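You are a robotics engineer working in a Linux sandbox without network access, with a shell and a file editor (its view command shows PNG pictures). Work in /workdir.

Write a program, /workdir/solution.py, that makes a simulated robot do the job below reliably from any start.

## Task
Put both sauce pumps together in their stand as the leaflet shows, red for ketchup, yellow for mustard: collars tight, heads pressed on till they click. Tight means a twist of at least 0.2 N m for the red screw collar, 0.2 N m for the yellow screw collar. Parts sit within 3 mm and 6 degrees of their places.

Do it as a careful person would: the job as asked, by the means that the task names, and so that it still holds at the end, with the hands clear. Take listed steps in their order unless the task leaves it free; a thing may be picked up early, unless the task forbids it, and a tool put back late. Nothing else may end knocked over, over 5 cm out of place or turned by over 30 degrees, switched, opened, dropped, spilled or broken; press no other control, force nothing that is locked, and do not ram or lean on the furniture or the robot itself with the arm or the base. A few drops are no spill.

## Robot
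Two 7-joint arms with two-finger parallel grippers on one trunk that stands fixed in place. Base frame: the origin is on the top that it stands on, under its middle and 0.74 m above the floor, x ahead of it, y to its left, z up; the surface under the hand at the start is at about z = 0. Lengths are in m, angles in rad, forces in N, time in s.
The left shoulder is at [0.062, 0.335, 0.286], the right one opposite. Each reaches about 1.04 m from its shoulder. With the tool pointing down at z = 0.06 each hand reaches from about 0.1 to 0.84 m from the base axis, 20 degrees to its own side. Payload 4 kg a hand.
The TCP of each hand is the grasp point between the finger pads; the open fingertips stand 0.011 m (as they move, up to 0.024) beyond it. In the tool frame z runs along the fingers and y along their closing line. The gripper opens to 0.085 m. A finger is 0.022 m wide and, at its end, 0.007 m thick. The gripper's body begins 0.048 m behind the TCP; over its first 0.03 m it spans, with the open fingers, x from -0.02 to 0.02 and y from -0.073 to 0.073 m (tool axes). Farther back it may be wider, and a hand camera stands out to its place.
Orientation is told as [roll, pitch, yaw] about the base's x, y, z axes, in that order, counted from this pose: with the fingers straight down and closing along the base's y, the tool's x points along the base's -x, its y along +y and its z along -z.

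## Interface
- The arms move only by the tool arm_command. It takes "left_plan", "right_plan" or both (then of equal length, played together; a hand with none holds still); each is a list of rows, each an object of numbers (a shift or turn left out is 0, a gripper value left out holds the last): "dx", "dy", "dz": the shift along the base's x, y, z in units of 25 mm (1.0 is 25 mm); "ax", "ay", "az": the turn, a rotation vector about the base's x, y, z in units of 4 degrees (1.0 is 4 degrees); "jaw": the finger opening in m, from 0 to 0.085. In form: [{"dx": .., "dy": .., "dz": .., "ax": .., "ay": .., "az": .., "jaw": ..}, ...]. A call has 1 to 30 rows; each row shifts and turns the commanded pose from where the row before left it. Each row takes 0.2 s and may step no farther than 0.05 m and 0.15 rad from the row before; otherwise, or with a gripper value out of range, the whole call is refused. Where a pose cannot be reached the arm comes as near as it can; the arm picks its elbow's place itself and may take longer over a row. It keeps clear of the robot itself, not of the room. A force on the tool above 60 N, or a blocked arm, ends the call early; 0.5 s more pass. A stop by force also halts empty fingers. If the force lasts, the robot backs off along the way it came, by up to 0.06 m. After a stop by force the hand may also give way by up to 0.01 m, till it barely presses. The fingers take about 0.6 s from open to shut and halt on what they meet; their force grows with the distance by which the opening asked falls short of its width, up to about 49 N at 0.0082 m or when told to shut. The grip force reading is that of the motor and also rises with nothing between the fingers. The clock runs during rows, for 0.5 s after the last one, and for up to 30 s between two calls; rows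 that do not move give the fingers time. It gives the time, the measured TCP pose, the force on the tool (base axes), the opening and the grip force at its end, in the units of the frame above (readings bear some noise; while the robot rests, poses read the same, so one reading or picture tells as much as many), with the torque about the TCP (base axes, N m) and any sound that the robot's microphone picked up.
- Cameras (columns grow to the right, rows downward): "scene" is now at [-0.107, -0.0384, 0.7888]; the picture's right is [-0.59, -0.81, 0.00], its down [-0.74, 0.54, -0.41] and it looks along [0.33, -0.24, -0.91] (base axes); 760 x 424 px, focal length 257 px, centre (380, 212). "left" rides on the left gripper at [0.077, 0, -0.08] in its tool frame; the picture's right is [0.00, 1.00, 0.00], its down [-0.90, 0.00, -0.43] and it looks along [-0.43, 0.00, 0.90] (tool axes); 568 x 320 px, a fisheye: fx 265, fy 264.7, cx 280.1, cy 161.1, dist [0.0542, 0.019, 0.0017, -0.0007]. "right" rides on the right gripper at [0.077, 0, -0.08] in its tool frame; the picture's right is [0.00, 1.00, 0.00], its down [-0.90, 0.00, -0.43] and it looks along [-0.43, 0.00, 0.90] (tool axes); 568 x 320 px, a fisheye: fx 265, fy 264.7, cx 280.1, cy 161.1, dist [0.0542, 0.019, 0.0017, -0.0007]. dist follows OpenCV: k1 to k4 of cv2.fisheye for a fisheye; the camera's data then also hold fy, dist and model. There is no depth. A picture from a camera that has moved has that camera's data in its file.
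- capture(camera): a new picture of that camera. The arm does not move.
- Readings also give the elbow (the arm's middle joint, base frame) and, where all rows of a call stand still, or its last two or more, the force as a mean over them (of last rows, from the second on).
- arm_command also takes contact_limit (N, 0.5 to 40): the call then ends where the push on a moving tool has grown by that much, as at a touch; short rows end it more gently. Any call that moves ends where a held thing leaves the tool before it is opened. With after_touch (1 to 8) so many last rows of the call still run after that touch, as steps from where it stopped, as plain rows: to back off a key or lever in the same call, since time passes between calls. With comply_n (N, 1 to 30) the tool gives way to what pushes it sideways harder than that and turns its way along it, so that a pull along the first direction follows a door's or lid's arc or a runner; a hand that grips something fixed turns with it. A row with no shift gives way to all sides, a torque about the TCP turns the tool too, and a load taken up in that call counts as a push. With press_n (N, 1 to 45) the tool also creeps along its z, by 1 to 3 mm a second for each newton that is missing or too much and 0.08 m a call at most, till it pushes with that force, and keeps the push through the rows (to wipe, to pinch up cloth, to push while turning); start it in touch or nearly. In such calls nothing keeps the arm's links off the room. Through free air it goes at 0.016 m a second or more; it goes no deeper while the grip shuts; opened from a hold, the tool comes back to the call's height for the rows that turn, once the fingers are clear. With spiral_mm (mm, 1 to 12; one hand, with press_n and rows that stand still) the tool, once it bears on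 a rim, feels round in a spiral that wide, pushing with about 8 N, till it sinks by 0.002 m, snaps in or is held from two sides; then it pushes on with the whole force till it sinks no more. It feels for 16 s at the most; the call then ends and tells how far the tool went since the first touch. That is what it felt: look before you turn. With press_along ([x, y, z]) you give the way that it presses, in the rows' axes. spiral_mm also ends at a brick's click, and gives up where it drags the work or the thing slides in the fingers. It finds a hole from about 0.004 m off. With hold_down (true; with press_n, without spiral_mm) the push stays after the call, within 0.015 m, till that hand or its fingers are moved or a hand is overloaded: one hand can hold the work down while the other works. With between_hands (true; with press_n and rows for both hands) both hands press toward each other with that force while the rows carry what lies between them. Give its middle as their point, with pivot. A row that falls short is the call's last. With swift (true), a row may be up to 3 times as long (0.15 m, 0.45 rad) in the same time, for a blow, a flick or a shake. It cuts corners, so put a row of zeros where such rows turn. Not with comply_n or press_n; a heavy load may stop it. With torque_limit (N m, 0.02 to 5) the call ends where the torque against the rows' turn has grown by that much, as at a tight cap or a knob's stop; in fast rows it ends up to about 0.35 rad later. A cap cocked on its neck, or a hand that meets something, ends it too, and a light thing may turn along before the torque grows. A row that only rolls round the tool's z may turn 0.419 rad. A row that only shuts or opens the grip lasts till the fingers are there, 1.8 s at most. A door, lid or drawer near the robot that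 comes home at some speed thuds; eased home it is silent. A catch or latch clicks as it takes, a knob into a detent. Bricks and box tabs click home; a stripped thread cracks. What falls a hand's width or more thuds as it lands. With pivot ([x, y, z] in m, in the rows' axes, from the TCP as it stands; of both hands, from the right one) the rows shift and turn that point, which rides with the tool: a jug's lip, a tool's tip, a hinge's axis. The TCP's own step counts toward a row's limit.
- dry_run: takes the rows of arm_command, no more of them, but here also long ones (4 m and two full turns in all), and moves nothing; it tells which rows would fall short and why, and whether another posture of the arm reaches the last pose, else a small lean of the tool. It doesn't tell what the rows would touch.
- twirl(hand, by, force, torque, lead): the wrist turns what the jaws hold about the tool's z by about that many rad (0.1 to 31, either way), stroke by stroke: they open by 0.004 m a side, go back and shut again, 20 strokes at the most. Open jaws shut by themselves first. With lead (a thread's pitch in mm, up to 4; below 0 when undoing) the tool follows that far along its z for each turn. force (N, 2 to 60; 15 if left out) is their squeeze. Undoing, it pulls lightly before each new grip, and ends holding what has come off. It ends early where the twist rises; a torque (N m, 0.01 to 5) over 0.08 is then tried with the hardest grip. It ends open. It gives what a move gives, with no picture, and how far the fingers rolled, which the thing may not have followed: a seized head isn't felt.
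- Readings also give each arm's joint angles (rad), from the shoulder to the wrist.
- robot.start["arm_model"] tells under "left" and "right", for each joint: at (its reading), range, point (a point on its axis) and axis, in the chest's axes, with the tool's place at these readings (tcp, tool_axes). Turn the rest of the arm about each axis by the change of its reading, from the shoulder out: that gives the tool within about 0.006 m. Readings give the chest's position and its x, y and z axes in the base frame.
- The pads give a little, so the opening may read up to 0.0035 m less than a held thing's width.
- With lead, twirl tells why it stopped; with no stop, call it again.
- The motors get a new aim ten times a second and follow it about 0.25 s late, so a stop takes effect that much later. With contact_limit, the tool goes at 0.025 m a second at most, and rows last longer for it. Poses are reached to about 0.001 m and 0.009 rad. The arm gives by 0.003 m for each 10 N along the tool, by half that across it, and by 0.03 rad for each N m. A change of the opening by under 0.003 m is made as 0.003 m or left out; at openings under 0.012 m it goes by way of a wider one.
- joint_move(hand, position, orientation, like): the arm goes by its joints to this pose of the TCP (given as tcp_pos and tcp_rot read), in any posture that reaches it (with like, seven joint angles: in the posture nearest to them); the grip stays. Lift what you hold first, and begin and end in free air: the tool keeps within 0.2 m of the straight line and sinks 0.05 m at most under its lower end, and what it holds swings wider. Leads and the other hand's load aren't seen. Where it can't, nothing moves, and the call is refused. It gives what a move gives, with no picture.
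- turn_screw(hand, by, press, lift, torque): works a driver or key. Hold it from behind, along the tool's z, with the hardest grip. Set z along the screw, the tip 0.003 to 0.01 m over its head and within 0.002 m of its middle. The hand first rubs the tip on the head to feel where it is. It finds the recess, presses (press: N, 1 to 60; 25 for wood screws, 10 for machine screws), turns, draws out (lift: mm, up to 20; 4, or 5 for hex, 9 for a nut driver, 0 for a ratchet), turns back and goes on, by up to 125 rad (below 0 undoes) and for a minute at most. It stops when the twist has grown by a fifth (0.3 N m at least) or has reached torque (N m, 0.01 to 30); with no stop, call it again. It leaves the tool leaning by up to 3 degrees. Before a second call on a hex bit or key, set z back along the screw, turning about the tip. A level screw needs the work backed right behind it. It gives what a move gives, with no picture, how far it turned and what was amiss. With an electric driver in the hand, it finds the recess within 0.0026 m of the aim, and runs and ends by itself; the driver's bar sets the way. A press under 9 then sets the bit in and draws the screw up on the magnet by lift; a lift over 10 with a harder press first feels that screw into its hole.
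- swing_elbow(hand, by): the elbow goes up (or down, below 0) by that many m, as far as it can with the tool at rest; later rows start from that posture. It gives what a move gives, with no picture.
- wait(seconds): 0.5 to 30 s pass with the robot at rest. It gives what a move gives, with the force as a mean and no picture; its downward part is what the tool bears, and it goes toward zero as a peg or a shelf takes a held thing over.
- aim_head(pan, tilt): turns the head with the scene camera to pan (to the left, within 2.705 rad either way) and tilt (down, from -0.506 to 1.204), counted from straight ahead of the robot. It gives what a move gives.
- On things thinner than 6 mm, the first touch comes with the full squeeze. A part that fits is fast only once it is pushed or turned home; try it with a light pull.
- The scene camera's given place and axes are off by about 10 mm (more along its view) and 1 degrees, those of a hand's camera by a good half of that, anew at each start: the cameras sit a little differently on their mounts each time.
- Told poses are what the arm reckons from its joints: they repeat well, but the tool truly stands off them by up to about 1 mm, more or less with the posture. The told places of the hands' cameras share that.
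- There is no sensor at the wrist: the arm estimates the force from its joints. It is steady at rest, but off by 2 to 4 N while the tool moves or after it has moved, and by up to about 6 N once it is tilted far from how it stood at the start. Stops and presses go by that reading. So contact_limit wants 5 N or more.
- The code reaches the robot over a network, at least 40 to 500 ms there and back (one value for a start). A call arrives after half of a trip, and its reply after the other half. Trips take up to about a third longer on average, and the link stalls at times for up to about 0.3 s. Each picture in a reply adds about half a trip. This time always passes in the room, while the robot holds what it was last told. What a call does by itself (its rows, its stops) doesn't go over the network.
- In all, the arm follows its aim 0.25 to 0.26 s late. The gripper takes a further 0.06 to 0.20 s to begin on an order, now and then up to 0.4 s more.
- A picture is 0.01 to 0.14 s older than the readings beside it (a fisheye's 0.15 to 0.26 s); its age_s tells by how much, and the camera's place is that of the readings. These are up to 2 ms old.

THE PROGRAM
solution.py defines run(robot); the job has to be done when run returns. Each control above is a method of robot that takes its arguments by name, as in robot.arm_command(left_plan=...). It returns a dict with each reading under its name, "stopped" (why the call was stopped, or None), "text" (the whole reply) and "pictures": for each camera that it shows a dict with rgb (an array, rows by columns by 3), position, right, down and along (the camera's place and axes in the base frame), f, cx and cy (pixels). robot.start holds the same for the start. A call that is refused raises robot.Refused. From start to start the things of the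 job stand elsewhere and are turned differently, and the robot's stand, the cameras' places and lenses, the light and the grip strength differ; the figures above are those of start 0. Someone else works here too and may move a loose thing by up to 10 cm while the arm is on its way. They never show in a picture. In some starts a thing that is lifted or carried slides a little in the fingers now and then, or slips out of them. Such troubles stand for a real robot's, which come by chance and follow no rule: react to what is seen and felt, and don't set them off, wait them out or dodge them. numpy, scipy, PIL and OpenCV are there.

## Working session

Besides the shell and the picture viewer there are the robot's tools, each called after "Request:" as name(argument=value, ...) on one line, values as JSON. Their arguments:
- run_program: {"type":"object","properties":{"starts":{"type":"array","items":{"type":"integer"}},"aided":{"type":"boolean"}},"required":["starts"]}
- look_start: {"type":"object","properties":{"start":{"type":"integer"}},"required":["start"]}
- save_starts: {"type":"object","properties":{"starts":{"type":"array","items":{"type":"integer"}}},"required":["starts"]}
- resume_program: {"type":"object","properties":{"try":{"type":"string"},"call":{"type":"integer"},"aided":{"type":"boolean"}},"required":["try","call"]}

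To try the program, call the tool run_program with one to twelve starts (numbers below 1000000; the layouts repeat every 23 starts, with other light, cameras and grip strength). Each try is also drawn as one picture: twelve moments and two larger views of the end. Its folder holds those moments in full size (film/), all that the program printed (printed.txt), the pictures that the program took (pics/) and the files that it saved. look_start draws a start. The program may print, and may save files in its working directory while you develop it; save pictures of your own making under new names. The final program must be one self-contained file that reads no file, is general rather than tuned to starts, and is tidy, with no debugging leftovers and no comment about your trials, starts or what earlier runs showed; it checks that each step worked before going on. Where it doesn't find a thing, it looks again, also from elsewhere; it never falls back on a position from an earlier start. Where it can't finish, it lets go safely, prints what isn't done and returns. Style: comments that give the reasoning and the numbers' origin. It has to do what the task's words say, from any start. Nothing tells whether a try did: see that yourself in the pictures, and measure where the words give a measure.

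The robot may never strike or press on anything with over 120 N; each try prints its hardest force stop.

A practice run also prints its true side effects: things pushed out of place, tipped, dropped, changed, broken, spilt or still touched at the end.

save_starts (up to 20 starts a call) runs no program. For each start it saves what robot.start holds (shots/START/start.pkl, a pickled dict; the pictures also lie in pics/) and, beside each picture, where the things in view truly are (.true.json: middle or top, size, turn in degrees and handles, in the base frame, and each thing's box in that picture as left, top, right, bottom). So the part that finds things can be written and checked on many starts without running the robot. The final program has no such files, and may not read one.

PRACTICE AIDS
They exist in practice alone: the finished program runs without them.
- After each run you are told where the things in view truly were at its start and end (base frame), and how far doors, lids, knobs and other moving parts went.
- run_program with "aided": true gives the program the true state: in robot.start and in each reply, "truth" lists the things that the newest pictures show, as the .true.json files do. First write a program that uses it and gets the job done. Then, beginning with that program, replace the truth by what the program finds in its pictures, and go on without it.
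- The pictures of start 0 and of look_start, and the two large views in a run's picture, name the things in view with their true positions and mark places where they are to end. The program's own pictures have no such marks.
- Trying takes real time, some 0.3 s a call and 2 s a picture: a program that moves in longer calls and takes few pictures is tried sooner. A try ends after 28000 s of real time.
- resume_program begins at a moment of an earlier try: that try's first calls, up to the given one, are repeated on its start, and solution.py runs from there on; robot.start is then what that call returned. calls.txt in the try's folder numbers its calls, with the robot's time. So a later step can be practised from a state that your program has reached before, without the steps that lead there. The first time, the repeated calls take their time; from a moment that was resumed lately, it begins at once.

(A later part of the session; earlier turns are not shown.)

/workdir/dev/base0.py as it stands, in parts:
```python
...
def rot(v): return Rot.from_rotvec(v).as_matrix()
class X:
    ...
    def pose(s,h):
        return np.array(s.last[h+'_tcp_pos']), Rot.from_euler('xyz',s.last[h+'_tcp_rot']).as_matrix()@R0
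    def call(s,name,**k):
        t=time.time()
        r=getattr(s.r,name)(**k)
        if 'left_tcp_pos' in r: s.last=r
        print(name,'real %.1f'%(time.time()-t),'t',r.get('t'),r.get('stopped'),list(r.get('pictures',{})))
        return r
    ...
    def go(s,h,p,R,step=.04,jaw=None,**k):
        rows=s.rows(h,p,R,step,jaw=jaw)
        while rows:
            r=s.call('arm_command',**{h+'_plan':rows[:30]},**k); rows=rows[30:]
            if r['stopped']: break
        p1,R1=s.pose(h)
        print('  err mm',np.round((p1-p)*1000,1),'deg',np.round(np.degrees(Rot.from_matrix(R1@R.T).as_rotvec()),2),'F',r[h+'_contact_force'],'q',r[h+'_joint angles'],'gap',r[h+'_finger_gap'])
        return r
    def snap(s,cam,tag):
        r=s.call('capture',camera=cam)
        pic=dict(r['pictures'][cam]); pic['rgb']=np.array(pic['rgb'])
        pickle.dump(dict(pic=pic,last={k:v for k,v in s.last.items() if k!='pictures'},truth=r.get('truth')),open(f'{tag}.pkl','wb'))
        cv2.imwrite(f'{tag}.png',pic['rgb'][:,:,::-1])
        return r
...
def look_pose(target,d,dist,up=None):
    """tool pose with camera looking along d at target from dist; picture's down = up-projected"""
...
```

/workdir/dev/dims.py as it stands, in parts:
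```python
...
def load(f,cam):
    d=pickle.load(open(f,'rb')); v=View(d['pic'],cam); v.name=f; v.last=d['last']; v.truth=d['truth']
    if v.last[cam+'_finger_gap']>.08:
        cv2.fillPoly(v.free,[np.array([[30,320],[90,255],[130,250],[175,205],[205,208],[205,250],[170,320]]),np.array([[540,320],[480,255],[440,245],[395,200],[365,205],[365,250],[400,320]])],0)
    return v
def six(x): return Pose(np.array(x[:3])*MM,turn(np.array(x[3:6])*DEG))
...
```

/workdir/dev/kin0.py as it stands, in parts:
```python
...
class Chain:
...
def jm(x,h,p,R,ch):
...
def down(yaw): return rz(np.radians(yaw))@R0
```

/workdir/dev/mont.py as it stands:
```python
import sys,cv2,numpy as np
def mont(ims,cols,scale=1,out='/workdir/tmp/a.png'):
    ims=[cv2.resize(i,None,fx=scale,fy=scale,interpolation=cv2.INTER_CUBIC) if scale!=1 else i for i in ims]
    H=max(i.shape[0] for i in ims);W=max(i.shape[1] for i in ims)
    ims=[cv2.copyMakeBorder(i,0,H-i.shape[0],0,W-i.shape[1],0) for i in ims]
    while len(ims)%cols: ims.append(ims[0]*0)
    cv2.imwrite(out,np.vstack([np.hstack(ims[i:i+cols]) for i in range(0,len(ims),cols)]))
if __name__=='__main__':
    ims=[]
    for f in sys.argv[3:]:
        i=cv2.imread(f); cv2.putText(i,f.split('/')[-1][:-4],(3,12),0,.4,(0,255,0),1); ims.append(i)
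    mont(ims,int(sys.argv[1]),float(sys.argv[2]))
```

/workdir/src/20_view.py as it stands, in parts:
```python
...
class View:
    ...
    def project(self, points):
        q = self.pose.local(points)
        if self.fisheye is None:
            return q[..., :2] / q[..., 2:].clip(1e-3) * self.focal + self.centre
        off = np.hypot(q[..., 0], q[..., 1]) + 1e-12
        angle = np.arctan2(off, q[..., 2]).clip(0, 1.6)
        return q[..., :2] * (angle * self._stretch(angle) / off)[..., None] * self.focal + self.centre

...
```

View /workdir/tmp/a.png

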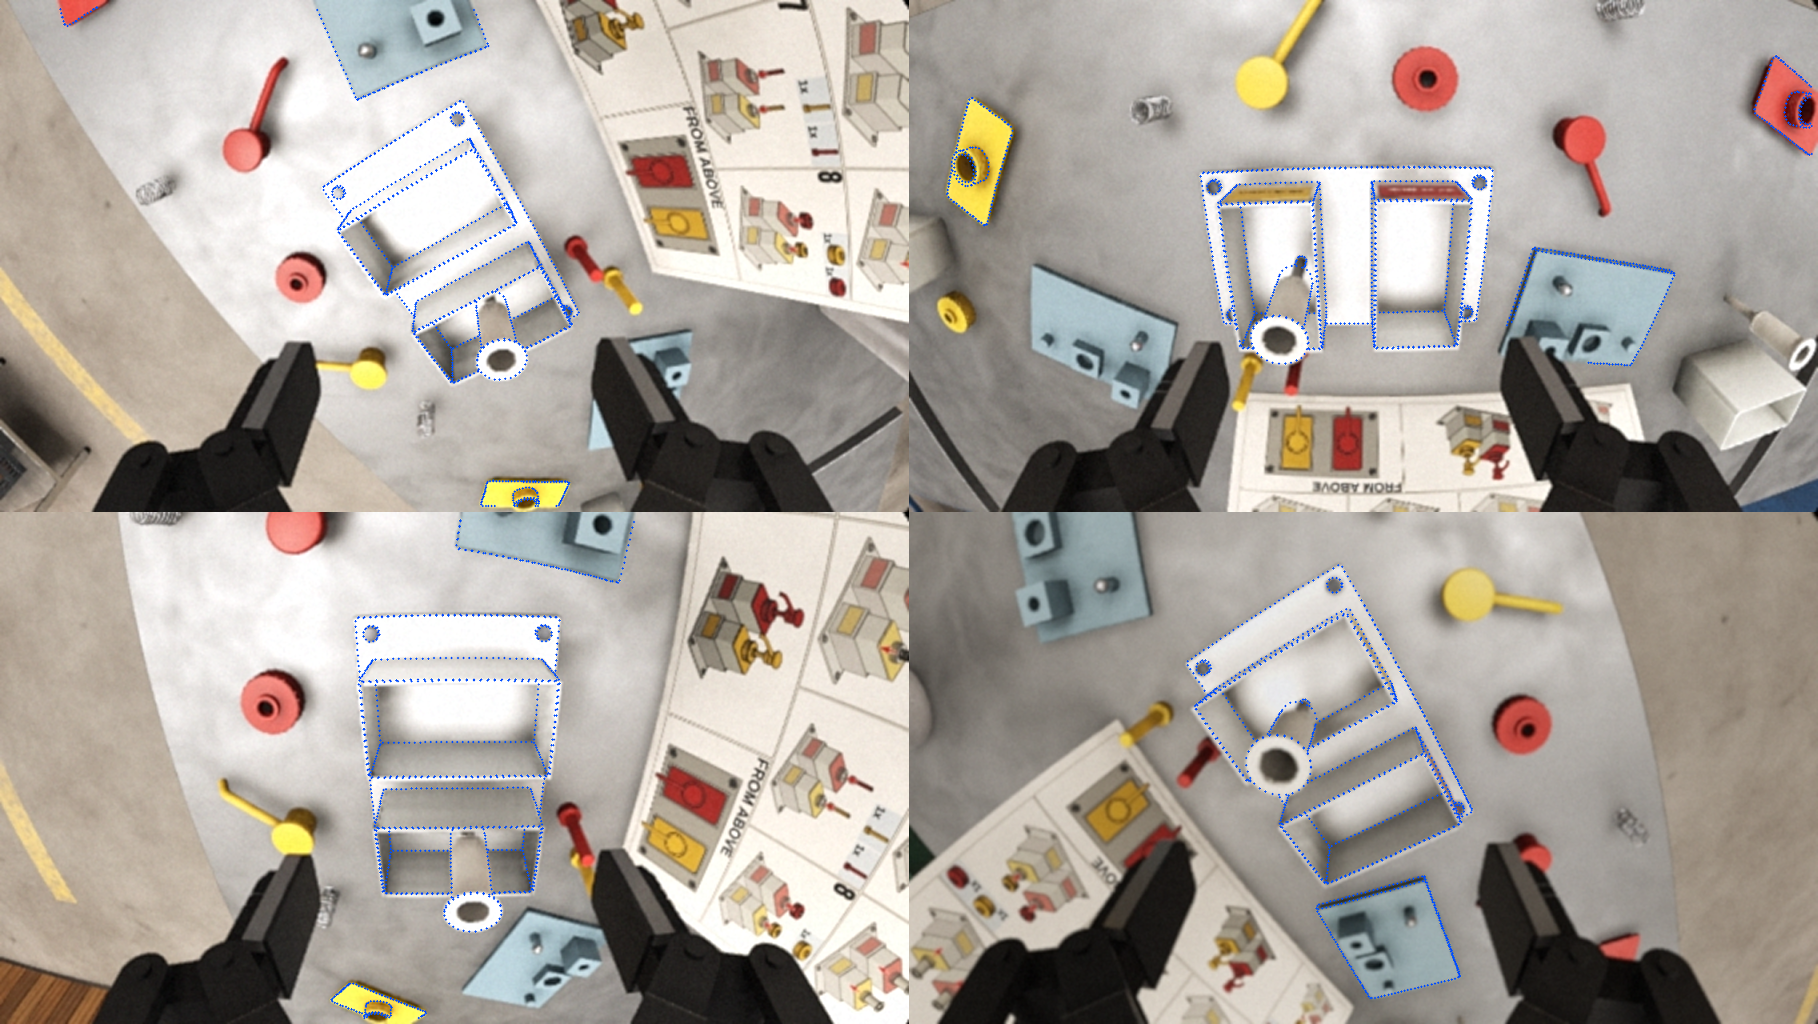

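```bash
cd /workdir
cat >> dev/kin0.py <<'E'
def tip(g): return .0112+np.sqrt(.0575**2-(g/2-.0057)**2)-.044
def jaw(x,h,g):
    r=x.call('arm_command',**{h+'_plan':[dict(jaw=g)]}); print('   jaw',g,'->',r[h+'_finger_gap'],r[h+'_gripper_force'],r[h+'_contact_force']); return r
def still(x,cam,tag):
    x.call('wait',seconds=.6); return x.snap(cam,tag)
def say(r,h): print('   >>',r['text'][:r['text'].find('t: ')].replace('\n',' | '),'|',[ (k,v) for k,v in r.items() if k not in ('text','truth','pictures','t','stopped','chest position','chest axes','head pan, tilt') and not k.startswith(('left' if h=='right' else 'right',h+'_joint',h+'_elbow',h+' joints'))])
def tr(r,*names):
    for t in r.get('truth') or []:
        if any(n in t['name'] for n in names): print('      T',t['name'],t['centre'],t['yaw'],t['tilt'],t['foot_top_z'])
E
cat dev/base0.py dev/kin0.py > solution.py; cat >> solution.py <<'E'
def run(robot):
    x=X(robot); ch={h:Chain(robot.start,h) for h in ('left','right')}
    G=np.array([.52,-.1,.27])
    p,R=look_pose(G,[0,-1,-.0],.17,[0,0,-1]); print(p,R)
    jm(x,'right',[.45,-.35,.33],down(0),ch)
    if not jm(x,'left',p,R,ch):
        p,R=look_pose(G,[0,-1,-.15],.17,[0,0,1]); jm(x,'left',p,R,ch)
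    a=np.radians(-57); hd=np.array([.522,-.144])+.0305*np.array([-np.sin(a),np.cos(a)]); print(hd)
    # name, xy, yaw, width, tip height, middle height
    for n,xy,yaw,w,zt,zm in [('lid',(.598,-.379),-17,.033,.012,.012),('barrel',(.389,-.365),-20,.034,.100,.057),('collar',(.585,-.007),0,.045,.008,.012),('head',hd,-57,.036,.018,.012),('spring',(.649,-.152),0,.018,.028,.02),('plunger',(.356,.096),0,.010,.045,.033),('ball',(.422,-.134),-9,.012,.022,.027),('jar',(.294,-.386),-82,.058,.07,.05)]:
        h='right'; R=down(yaw); z=zt+tip(w)
        if n=='plunger':
            jm(x,'left',[.45,.4,.4],down(0),ch); R=down(180)
        jm(x,h,[*xy,.3 if n=='plunger' else .2],R,ch); jaw(x,h,min(w+.024,.085))
        x.go(h,[*xy,z+.04],R); still(x,h,n+'_pre'); x.go(h,[*xy,z],R,step=.015)
        r=jaw(x,h,w-.003 if n in('spring','ball','barrel') else 0); say(r,h)
        x.go(h,[*xy,.3 if n=='plunger' else .22],R,step=.03); r=still(x,h,n+'_held'); tr(r,n)
        off=z-zm
        if n=='plunger':
            jm(x,h,G+[0,-.1,.1],down(0),ch); jm(x,'left',p,R_l,ch)
        R_l=x.pose('left')[1]
        for k,(yw,tl) in enumerate([(0,0),(-90,0),(-90,55)] if n not in('ball',) else [(-90,0)]):
            Rr=rot([np.radians(tl),0,0])@down(yw)
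            if n=='head' and k==0: Rr=down(-90); 
            if n=='head' and k==1: Rr=down(0)
            if n=='jar' and k!=1: continue
            back=np.array([0,-.06 if n in('jar',) else -.03 if n in ('lid','barrel','head') else 0,0])
            if jm(x,h,G+back-Rr[:,2]*off,Rr,ch): r=still(x,'left',f'{n}{k}'); tr(r,n); print(x.last['right_finger_gap'])
        jm(x,h,G+[0,-.12,.08],down(-45),ch)
        if n=='plunger': jm(x,'left',[.45,.4,.4],down(0),ch)
        jm(x,h,[*xy,.3 if n=='plunger' else .22],R,ch); x.go(h,[*xy,z+.02],R); r=x.go(h,[*xy,z],R,step=.005)
        jaw(x,h,min(w+.024,.085)); x.go(h,[*xy,.3 if n=='plunger' else .2],R); tr(still(x,h,n+'_post'),n)
        if n=='plunger':
            jm(x,h,G+[0,-.2,.1],down(0),ch); jm(x,'left',p,R_l,ch)
E
```

```text
(no output)
```

Request:
run_program(starts=[3], aided=true)

```text
start 3: the program ran to its end; ended at 412 s after 211 calls; force stops 0; side effects: none; picture: runs/007_start3/film.png
truly, at the start (base frame, m): sauce jar middle [0.294, -0.386, 0.05], turned -172.0 degrees; red jar lid middle [0.598, -0.379, 0.013], turned 163.0 degrees; pump barrel middle [0.389, -0.365, 0.057], turned 174.0 degrees; valve ball middle [0.422, -0.134, 0.027], turned 81.0 degrees; pump spring middle [0.649, -0.152, 0.02], turned -33.0 degrees; red plunger middle [0.356, 0.096, 0.033], turned 62.0 degrees; sauce jar middle [0.474, 0.531, 0.05], turned -6.0 degrees; yellow jar lid middle [0.547, 0.391, 0.013], turned 53.0 degrees; pump barrel middle [0.443, 0.088, 0.063], turned -40.0 degrees; valve ball middle [0.369, 0.247, 0.027], turned 67.0 degrees; pump spring middle [0.573, 0.191, 0.02], turned 35.0 degrees; yellow plunger middle [0.338, 0.143, 0.033], turned 103.0 degrees; red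 screw collar middle [0.585, -0.007, 0.012], turned -53.0 degrees; red pump head middle [0.522, -0.144, 0.015], turned -57.0 degrees; yellow screw collar middle [0.386, 0.502, 0.012], turned 43.0 degrees; yellow pump head middle [0.61, 0.088, 0.015], turned 56.0 degrees
truly, at the end (base frame, m): sauce jar middle [0.295, -0.385, 0.05], turned -171.0 degrees; red jar lid middle [0.597, -0.378, 0.013], turned 162.0 degrees; pump barrel middle [0.394, -0.297, 0.013], turned 62.0 degrees; valve ball middle [0.422, -0.134, 0.027], turned 82.0 degrees; pump spring middle [0.649, -0.152, 0.02], turned -36.0 degrees; red plunger middle [0.357, 0.096, 0.033], turned 60.0 degrees; sauce jar middle [0.474, 0.531, 0.05], turned -6.0 degrees; yellow jar lid middle [0.547, 0.391, 0.013], turned 53.0 degrees; pump barrel middle [0.443, 0.088, 0.063], turned -40.0 degrees; pump spring middle [0.573, 0.191, 0.02], turned 35.0 degrees; yellow plunger middle [0.338, 0.143, 0.033], turned 103.0 degrees; red screw collar middle [0.585, -0.007, 0.012], turned -53.0 degrees; red pump head middle [0.522, -0.143, 0.015], turned -57.0 degrees; yellow screw collar middle [0.386, 0.502, 0.012], turned 43.0 degrees; yellow pump head middle [0.61, 0.088, 0.015], turned 56.0 degrees; drying board middle [0.384, -0.178, 0.02], turned 81.0 degrees
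8, -0.3857, 0.0898]), ('right_tcp_rot', [-0.002, 0.005, -1.431]), ('right_contact_force', [-0.3, 0.7, 2.2]), ('right_mean force', [-0.58, 1.04, 1.43]), ('right_moment', [-0.17, 0.02, 0.06]), ('right_finger_gap', 0.058), ('right_gripper_force', 39.9)]
arm_command real 2.1 t 391.1 None []
  err mm [-1.2  0.   0.2] deg [-0.32 -0.22  0.01] F [1.3, -0.2, -1.2] q [-0.206, -0.052, 0.03, 2.22, 0.005, 0.97, 1.944] gap 0.058
wait real 1.3 t 392.4 None []
capture real 0.9 t None None ['right']
      T sauce jar [0.293, -0.386, 0.18] -172.0 1 [0.129, 0.231]
      T red jar lid [0.597, -0.378, 0.013] 162.0 0 [0.0, 0.025]
      T sauce jar [0.474, 0.531, 0.05] -6.0 0 [0.0, 0.1]
      T yellow jar lid [0.547, 0.391, 0.013] 53.0 0 [0.0, 0.025]
joint_move real 4.3 t 396.2 None []
  jm err mm [ 0.6  0.5 -0.2] deg [-0.    0.11  0.22] dq [-0.03  0.   -0.05 -0.    0.02  0.   -0.02] moved [ 0.6  0.5 -0.  -0.9 -0.   0.5 -0.7] 
wait real 1.4 t 397.5 None []
capture real 1.1 t None None ['left']
      T sauce jar [0.52, -0.159, 0.27] -179.0 0 [0.22, 0.321]
      T red jar lid [0.597, -0.378, 0.013] 162.0 0 [0.0, 0.025]
      T sauce jar [0.474, 0.531, 0.05] -6.0 0 [0.0, 0.1]
      T yellow jar lid [0.547, 0.391, 0.013] 53.0 0 [0.0, 0.025]
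0.058
joint_move real 4.6 t 401.3 None []
  jm err mm [0.2 0.4 0.3] deg [-0.04 -0.2  -0.09] dq [-0.03  0.   -0.06 -0.    0.02 -0.   -0.02] moved [-0.1 -0.1 -0.  -0.   0.   0.1  0.9] 
joint_move real 4.3 t 404.7 None []
  jm err mm [ 0.2 -0.3  0.4] deg [ 0.07 -0.11  0.18] dq [ 0.11 -0.    0.11  0.    0.   -0.    0.  ] moved [-0.5 -0.4  0.   1.  -0.  -0.5 -0.1] 
arm_command real 1.5 t 406.1 None []
  err mm [-0.6  1.  -0.5] deg [ 0.11  0.02 -0.22] F [0.9, 0.3, 0.0] q [-0.297, 0.223, -0.065, 2.429, 0.028, 0.489, 1.915] gap 0.058
arm_command real 1.8 t 407.6 None []
  err mm [ 0.3 -0.5  0.1] deg [ 0.17  0.02 -0.22] F [2.0, 0.2, 1.4] q [-0.295, 0.291, -0.059, 2.454, 0.038, 0.4, 1.909] gap 0.058
arm_command real 1.0 t 408.7 None []
   jaw 0.082 -> 0.0821 0.0 [0.8, 1.2, 2.0]
arm_command real 1.0 t 410.0 None []
  err mm [-0.7 -0.4 -0.1] deg [ 0.13 -0.1  -0.28] F [2.6, 1.2, -0.1] q [-0.325, -0.01, -0.079, 2.258, -0.005, 0.892, 1.957] gap 0.0821
wait real 1.1 t 411.3 None []
capture real 0.9 t None None ['right']
      T sauce jar [0.295, -0.385, 0.05] -171.0 0 [0.0, 0.1]
      T red jar lid [0.597, -0.378, 0.013] 162.0 0 [0.0, 0.025]
      T sauce jar [0.474, 0.531, 0.05] -6.0 0 [0.0, 0.1]
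      T yellow jar lid [0.547, 0.391, 0.013] 53.0 0 [0.0, 0.025]
```

```bash
cd /workdir/runs/007_start3; grep -E "jaw|NO IK|REFUS" printed.txt | cut -c1-150 | awk 'NR%3==2 || /IK|REF/'; python3 - <<'E'
import sys,cv2,glob; sys.path.insert(0,'../../dev')
from mont import mont
ims=[]
for n in 'lid0 lid1 lid2 barrel0 barrel1 barrel2 collar0 collar1 collar2 head0 head1 head2 spring0 spring1 spring2 plunger0 plunger1 plunger2 ball0 jar1'.split():
    i=cv2.imread(n+'.png')
    if i is None: print('no',n); continue
    i=cv2.resize(i[70:250,180:380],None,fx=1.9,fy=1.9,interpolation=cv2.INTER_CUBIC); cv2.putText(i,n,(3,14),0,.5,(0,255,0),1); ims.append(i)
mont(ims,5)
E
```

```text
REFUSED it found no way there; nothing moved [ 2.24 -0.52  1.36  1.62  0.51  1.63  2.27] [ 0.15  1.28 -0.06  1.66 -1.81  1.92  2.93]
   jaw 0.057 -> 0.0572 0.1 [1.6, 0.7, -0.2]
   jaw 0.058 -> 0.0572 0.0 [1.8, 0.8, 1.1]
REFUSED it found no way there; nothing moved [-0.32  0.21 -0.24  2.02  0.06  0.93  2.83] [ 0.51  0.83 -0.09  0.95  0.07  1.37  2.55]
REFUSED it found no way there; nothing moved [ 0.1   0.4  -0.21  1.23  0.09  1.52  2.05] [ 0.47  0.83 -0.21  0.9   0.16  1.43  2.51]
   jaw 0 -> 0.0353 38.2 [-0.2, 0.2, 7.2]
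   jaw 0.015 -> 0.0176 18.7 [-0.4, 2.9, 1.7]
REFUSED it found no way there; nothing moved [ 0.41  0.51 -0.09  1.2   0.05  1.44  2.65] [ 0.41  0.51 -0.1   1.2   0.05  1.44  1.07]
   jaw 0.034 -> 0.034 0.1 [0.8, 0.4, 0.5]
   jaw 0.036000000000000004 -> 0.0344 0.0 [2.0, -1.2, 2.2]
   jaw 0.082 -> 0.0824 0.0 [0.9, 0.8, 2.0]
no spring1[ WARN:0@0.101] global loadsave.cpp:275 findDecoder imread_('spring1.png'): can't open/read file: check file path/integrity
```

View /workdir/tmp/a.png

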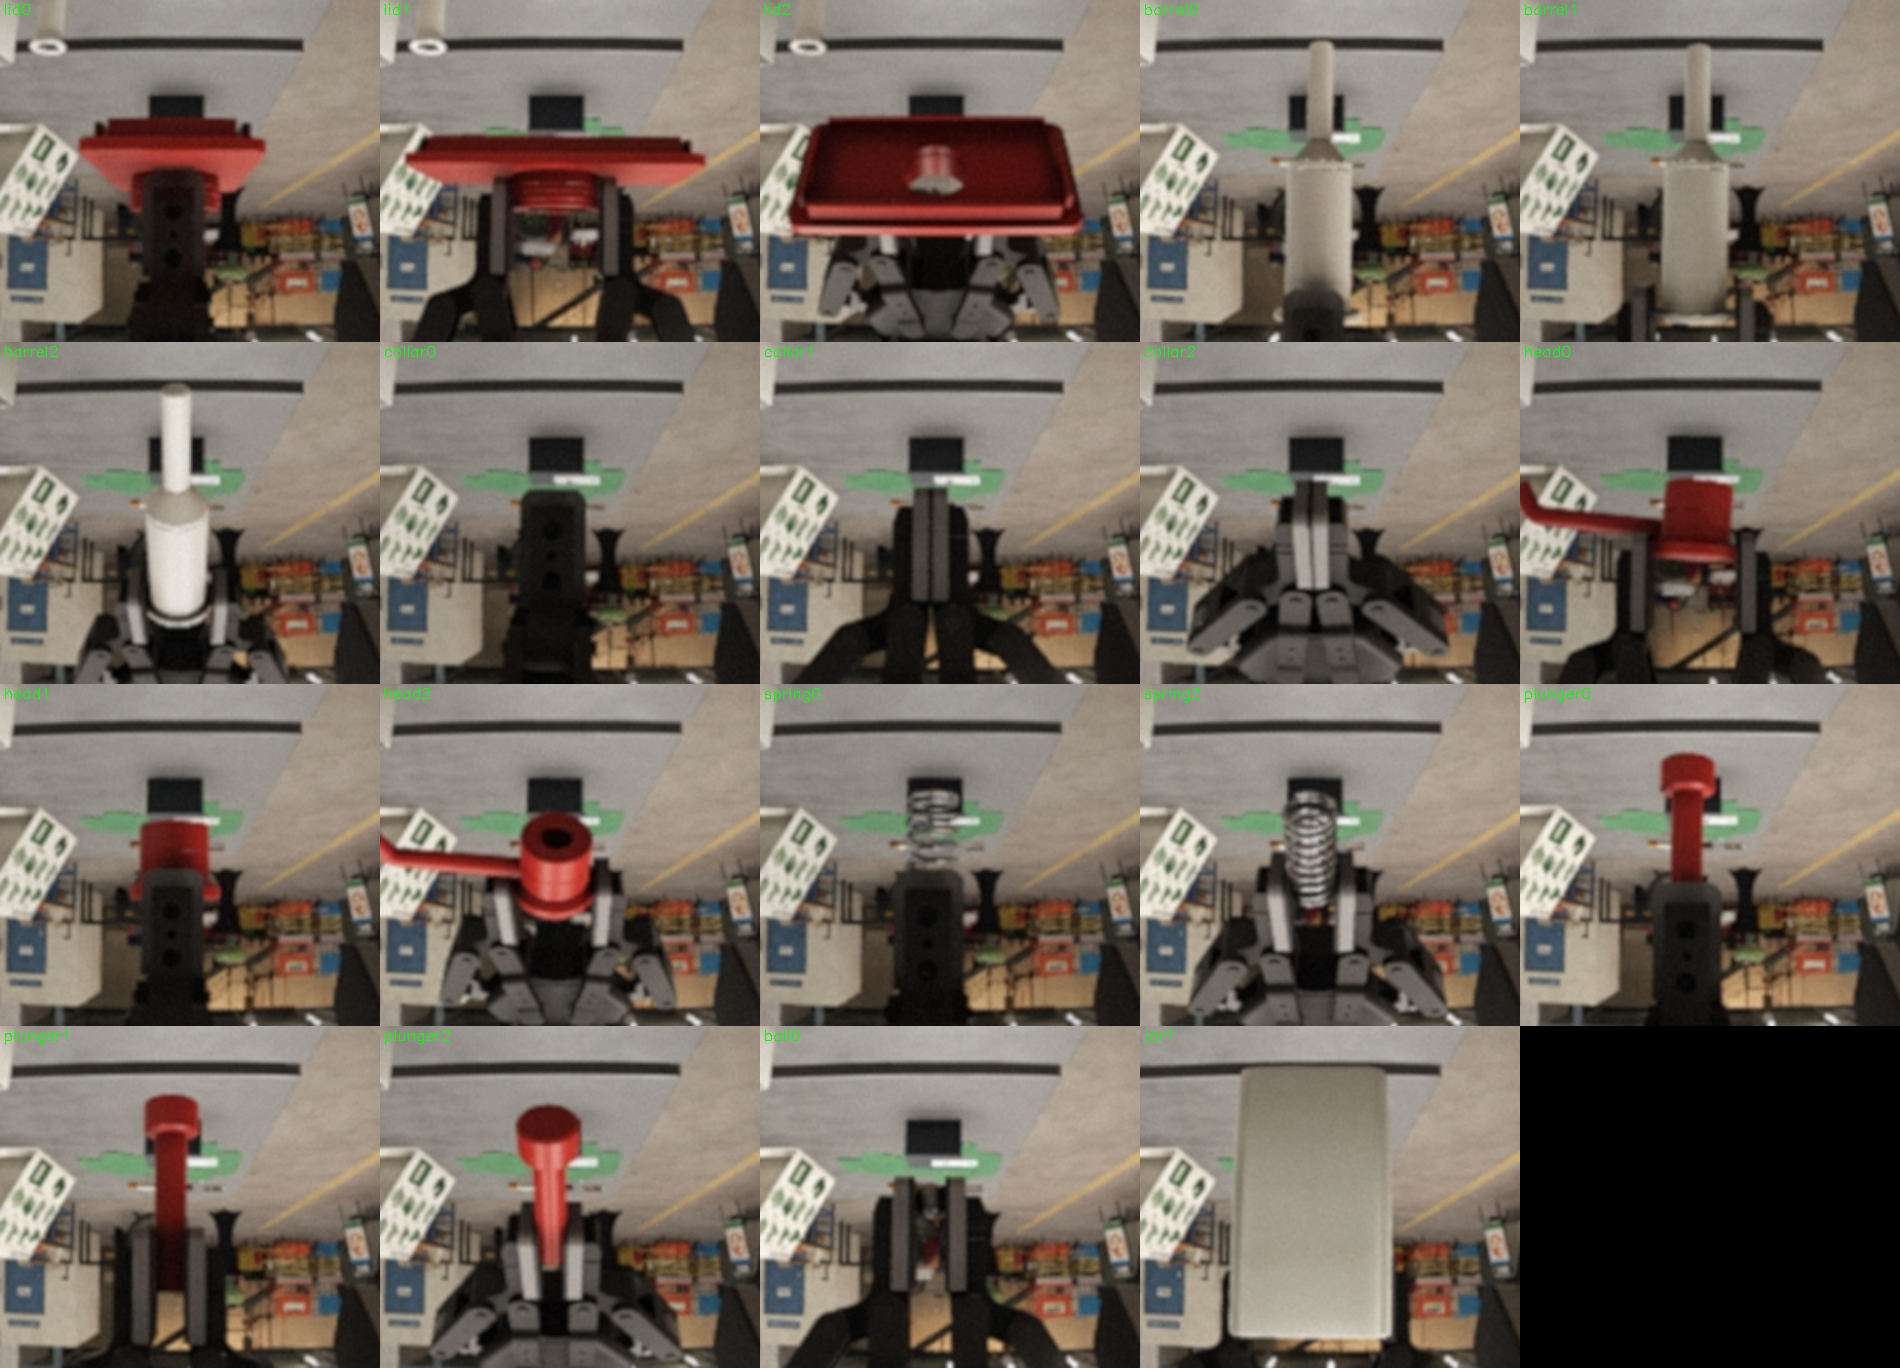

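```bash
cd /workdir/runs/007_start3; grep -vE "real|T (sauce|.*lid)" printed.txt | cut -c1-190 | sed -n 22,62p; grep -E "jaw (0|0.0[0-9]+) " printed.txt | awk '{print $2,$4,$5}' | tr '\n' ';'; python3 ../../dev/mont.py 4 .8 {lid,barrel,collar,head,spring,plunger,ball,jar}_{pre,held}.png
```

```text
  jm err mm [-0.3 -0.2 -0.2] deg [ 0.08 -0.14  0.1 ] dq [-0.02  0.   -0.03  0.    0.02 -0.   -0.01] moved [-0.3  0.2  0.   0.   0.  -0.3  0.8] 
  err mm [ 1.  -0.3 -0.1] deg [0.  0.  0.1] F [-1.2, 0.1, 1.4] q [-0.166, 0.822, -0.126, 1.48, 0.122, 0.846, 2.847] gap 0.0356
  err mm [-0.7  0.6  0.2] deg [ 0.    0.   -0.42] F [0.8, 0.0, 2.0] q [-0.195, 0.857, -0.178, 1.494, 0.187, 0.808, 2.786] gap 0.0356
   jaw 0.057 -> 0.0572 0.0 [0.9, 0.0, 2.4]
  err mm [ 0.1 -0.2  0.4] deg [0.02 0.05 0.1 ] F [0.5, 0.7, -0.8] q [-0.23, 0.649, -0.248, 1.309, 0.159, 1.204, 2.82] gap 0.0572
  jm err mm [-0.2  0.1  0.2] deg [ 0.08 -0.27  0.  ] dq [-0.03 -0.   -0.03  0.    0.   -0.   -0.  ] moved [-0.1 -0.4 -0.   0.7 -0.1 -0.3  0. ] 
   jaw 0.058 -> 0.0572 0.0 [1.8, 0.8, 1.1]
  err mm [-0.2 -0.2  0.2] deg [ 0.11 -0.04  0.06] F [1.1, 2.2, 1.9] q [-0.335, 0.269, -0.271, 2.084, 0.096, 0.799, 2.8] gap 0.0572
  err mm [-0.7  0.5 -0.3] deg [ 0.11 -0.04  0.06] F [0.3, 0.4, 1.9] q [-0.312, 0.354, -0.255, 2.147, 0.141, 0.656, 2.754] gap 0.0572
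   jaw 0.031000000000000003 -> 0.0331 18.7 [0.5, 1.1, 1.5]
   >>  | [('right_tcp_pos', [0.3882, -0.3646, 0.1238]), ('right_tcp_rot', [-0.002, 0.007, -0.347]), ('right_contact_force', [0.5, 1.1, 1.5]), ('right_mean force', [0.46, 0.96, 1.67]), ('righ
  err mm [0.9 0.3 0.2] deg [ 0.01 -0.31 -0.4 ] F [0.4, 2.0, 1.4] q [-0.367, 0.173, -0.297, 1.981, 0.059, 0.99, 2.827] gap 0.0331
      T pump barrel [0.391, -0.365, 0.153] 173.0 1 [0.096, 0.209]
      T pump barrel [0.443, 0.088, 0.063] -40.0 0 [0.006, 0.119]
  jm err mm [ 0.2  0.8 -0.2] deg [ 0.11  0.11 -0.11] dq [-0.01  0.   -0.03 -0.    0.01  0.   -0.01] moved [ 0.6  0.3  0.1 -0.8  0.   0.5 -0.2] 
      T pump barrel [0.522, -0.129, 0.269] -167.0 1 [0.213, 0.326]
      T pump barrel [0.443, 0.088, 0.063] -40.0 0 [0.006, 0.119]
0.0331
  jm err mm [ 0.  -0.4 -0.8] deg [-0.    0.11  0.22] dq [ 0.    0.    0.01  0.   -0.    0.    0.01] moved [ 0.  -0.   0.   0.  -0.  -0.  -1.6] 
      T pump barrel [0.52, -0.132, 0.269] 104.0 1 [0.213, 0.326]
      T pump barrel [0.443, 0.088, 0.063] -40.0 0 [0.006, 0.119]
0.0331
  jm err mm [0.3 0.1 0.2] deg [-0.23  0.16  0.17] dq [-0.02  0.   -0.03 -0.01  0.01 -0.01 -0.01] moved [-0.6  0.   0.   0.5 -1.  -0.2  1. ] 
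      T pump barrel [0.52, -0.133, 0.266] 112.0 51 [0.214, 0.318]
      T pump barrel [0.443, 0.088, 0.063] -40.0 0 [0.006, 0.119]
0.0331
  jm err mm [ 0.   0.3 -0.3] deg [-0.24 -0.08 -0.03] dq [ 0.01 -0.    0.02  0.   -0.01 -0.    0.  ] moved [ 0.5 -0.1  0.  -0.4  0.9  0.2 -0. ] 
  jm err mm [-0.1  0.   0. ] deg [ 0.21 -0.26 -0.11] dq [-0.02 -0.   -0.02  0.   -0.   -0.    0.  ] moved [-0.4 -0.2 -0.   0.8 -0.  -0.5  0.8] 
  err mm [-0.4  0.2 -0.3] deg [-0.34  0.25 -0.05] F [0.5, 2.4, 3.7] q [-0.271, 0.309, -0.208, 2.114, 0.103, 0.733, 2.786] gap 0.0331
  err mm [ 0.3 -0.1  0.3] deg [0.14 0.38 0.4 ] F [0.3, 0.8, 1.8] q [-0.276, 0.354, -0.208, 2.136, 0.112, 0.667, 2.791] gap 0.0331
   jaw 0.058 -> 0.0583 0.1 [0.9, 1.4, 1.9]
  err mm [0.4 0.3 0.9] deg [ 0.15  0.07 -0.11] F [1.9, 1.6, -0.9] q [-0.318, 0.202, -0.243, 2.016, 0.059, 0.93, 2.833] gap 0.0583
      T pump barrel [0.394, -0.298, 0.013] 61.0 86 [-0.015, 0.041]
      T pump barrel [0.443, 0.088, 0.063] -40.0 0 [0.006, 0.119]
REFUSED it found no way there; nothing moved [-0.32  0.21 -0.24  2.02  0.06  0.93  2.83] [ 0.51  0.83 -0.09  0.95  0.07  1.37  2.55]
   jaw 0.069 -> 0.0691 0.0 [1.7, 1.6, -0.7]
  err mm [-43.4 -81.5  29. ] deg [-0.11  0.12 -4.58] F [2.5, 1.2, 1.7] q [0.311, 0.768, -0.265, 1.449, 0.225, 0.956, 2.424] gap 0.0691
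  err mm [-43.6 -80.3  69.4] deg [-0.11  0.12 -4.58] F [2.7, 0.6, 2.0] q [0.312, 0.768, -0.265, 1.449, 0.225, 0.956, 2.423] gap 0.0691
   jaw 0 -> 0.0 28.8 [2.7, 0.6, 1.9]
   >>  | [('right_tcp_pos', [0.5414, -0.0874, 0.0993]), ('right_tcp_rot', [-0.002, 0.002, -0.08]), ('right_contact_force', [2.7, 0.6, 1.9]), ('right_mean force', [2.69, 0.6, 1.97]), ('right_
  err mm [ -42.7  -79.4 -120.4] deg [-0.11  0.12 -4.58] F [1.8, 0.7, 1.7] q [0.314, 0.771, -0.265, 1.442, 0.227, 0.96, 2.423] gap 0.0
0.057 0.0572 0.1;0 0.0356 39.9;0.057 0.0572 0.0;0.058 0.0572 0.0;0.031000000000000003 0.0331 18.7;0.058 0.0583 0.1;0.069 0.0691 0.0;0 0.0 28.8;0.069 0.0691 0.0;0.06 0.0599 0.2;0 0.0353 38.2;0.06 0.0605 0.2;0.041999999999999996 0.0425 0.0;0.015 0.0176 18.7;0.041999999999999996 0.0419 0.1;0.034 0.034 0.1;0 0.0108 39.6;0.034 0.0344 0.0;0.036000000000000004 0.0344 0.0;0.009000000000000001 0.0121 18.3;0.036000000000000004 0.0364 0.1;0.082 0.0824 0.0;0 0.058 39.9;0.082 0.0821 0.0;
```

View /workdir/tmp/a.png

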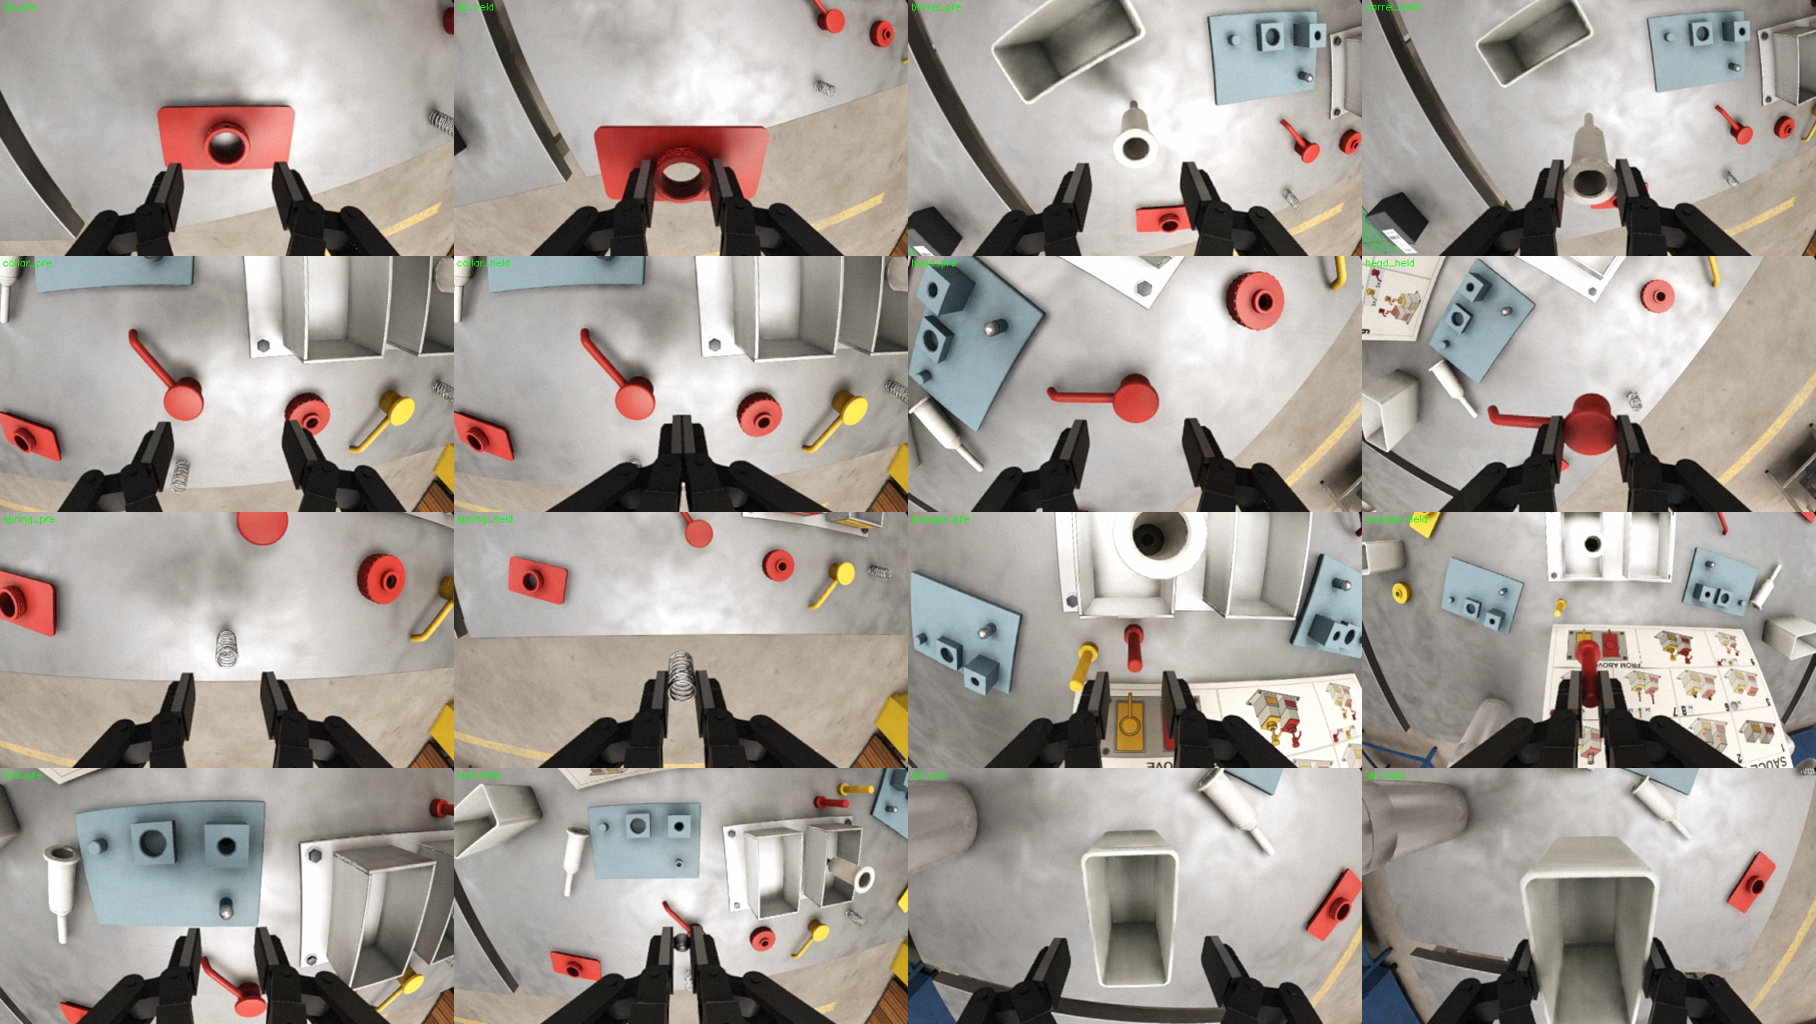

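```bash
cd /workdir
cat > tmp/d2.py <<'E'
exec(open('dev/dims.py').read())
ML=six([6.07,.88,-1.09,-.19,-.01,-.14]); MR=six([-0.95,-0.38,-7.33,.93,.08,.73])
def sheet(v,o,ex,ey,w,h,res,grid=.005):
    a,b=np.meshgrid(np.arange(-w,w,res),np.arange(-h,h,res))
    uv=v.project(np.array(o)+a[...,None]*np.array(ex)+b[...,None]*np.array(ey)).astype(np.float32)
    im=cv2.remap(v.rgb[:,:,::-1],uv[...,0],uv[...,1],cv2.INTER_CUBIC).copy()
    im=(255*(im/255.)**.7).astype(np.uint8)
    for i in range(-20,21):
        for j in range(-20,21):
            cv2.circle(im,(int(round((i*grid+w)/res)),int(round((j*grid+h)/res))),3 if i==j==0 else 1,(0,255,0) if i%2==0 and j%2==0 else (255,200,0),-1)
    return im
if __name__=='__main__':
    ims=[]
    for n,name,w,h in [('barrel1','barrel',.03,.062),('plunger1','red plunger',.02,.04),('spring0','spring',.02,.03),('lid0','red jar lid',.04,.025),('lid1','red jar lid',.065,.025),('head0','red pump head',.06,.025)]:
        v=load(f'runs/007_start3/{n}.pkl','left'); v.pose=v.told@ML
        t=[t for t in v.truth if name in t['name'] and t['centre'][2]>.2][0]; print(n,t,v.pose.p)
        ims.append(sheet(v,t['centre'],[-1,0,0],[0,0,-1],w,h,.000125))
    H=1000;out=np.zeros((H+410,1850,3),np.uint8)
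    for im,(x,y) in zip(ims,[(0,0),(485,0),(810,0),(1140,0),(810,490),(0,1000)]): out[y:y+im.shape[0],x:x+im.shape[1]]=im
    cv2.imwrite('tmp/a.png',out)
E
python3 tmp/d2.py
```

```text
barrel1 {'name': 'pump barrel', 'centre': [0.52, -0.132, 0.269], 'size': [0.034, 0.034, 0.113], 'yaw': 104.0, 'tilt': 1, 'foot_top_z': [0.213, 0.326]} [0.52677519 0.06872642 0.29692039]
plunger1 {'name': 'red plunger', 'centre': [0.52, -0.098, 0.271], 'size': [0.019, 0.019, 0.066], 'yaw': 151.0, 'tilt': 0, 'foot_top_z': [0.238, 0.304]} [0.52646738 0.06956652 0.29592964]
spring0 {'name': 'pump spring', 'centre': [0.52, -0.1, 0.27], 'size': [0.018, 0.018, 0.04], 'yaw': -33.0, 'tilt': 0, 'foot_top_z': [0.25, 0.29]} [0.52687037 0.06934171 0.29643499]
lid0 {'name': 'red jar lid', 'centre': [0.52, -0.13, 0.271], 'size': [0.058, 0.11, 0.025], 'yaw': 179.0, 'tilt': 0, 'foot_top_z': [0.258, 0.283]} [0.52687523 0.06862647 0.29692009]
lid1 {'name': 'red jar lid', 'centre': [0.52, -0.13, 0.27], 'size': [0.058, 0.11, 0.025], 'yaw': 89.0, 'tilt': 0, 'foot_top_z': [0.258, 0.283]} [0.52677514 0.06872672 0.29692044]
head0 {'name': 'red pump head', 'centre': [0.49, -0.13, 0.268], 'size': [0.036, 0.097, 0.03], 'yaw': -90.0, 'tilt': 4, 'foot_top_z': [0.25, 0.287]} [0.52687037 0.06934161 0.29643509]
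```

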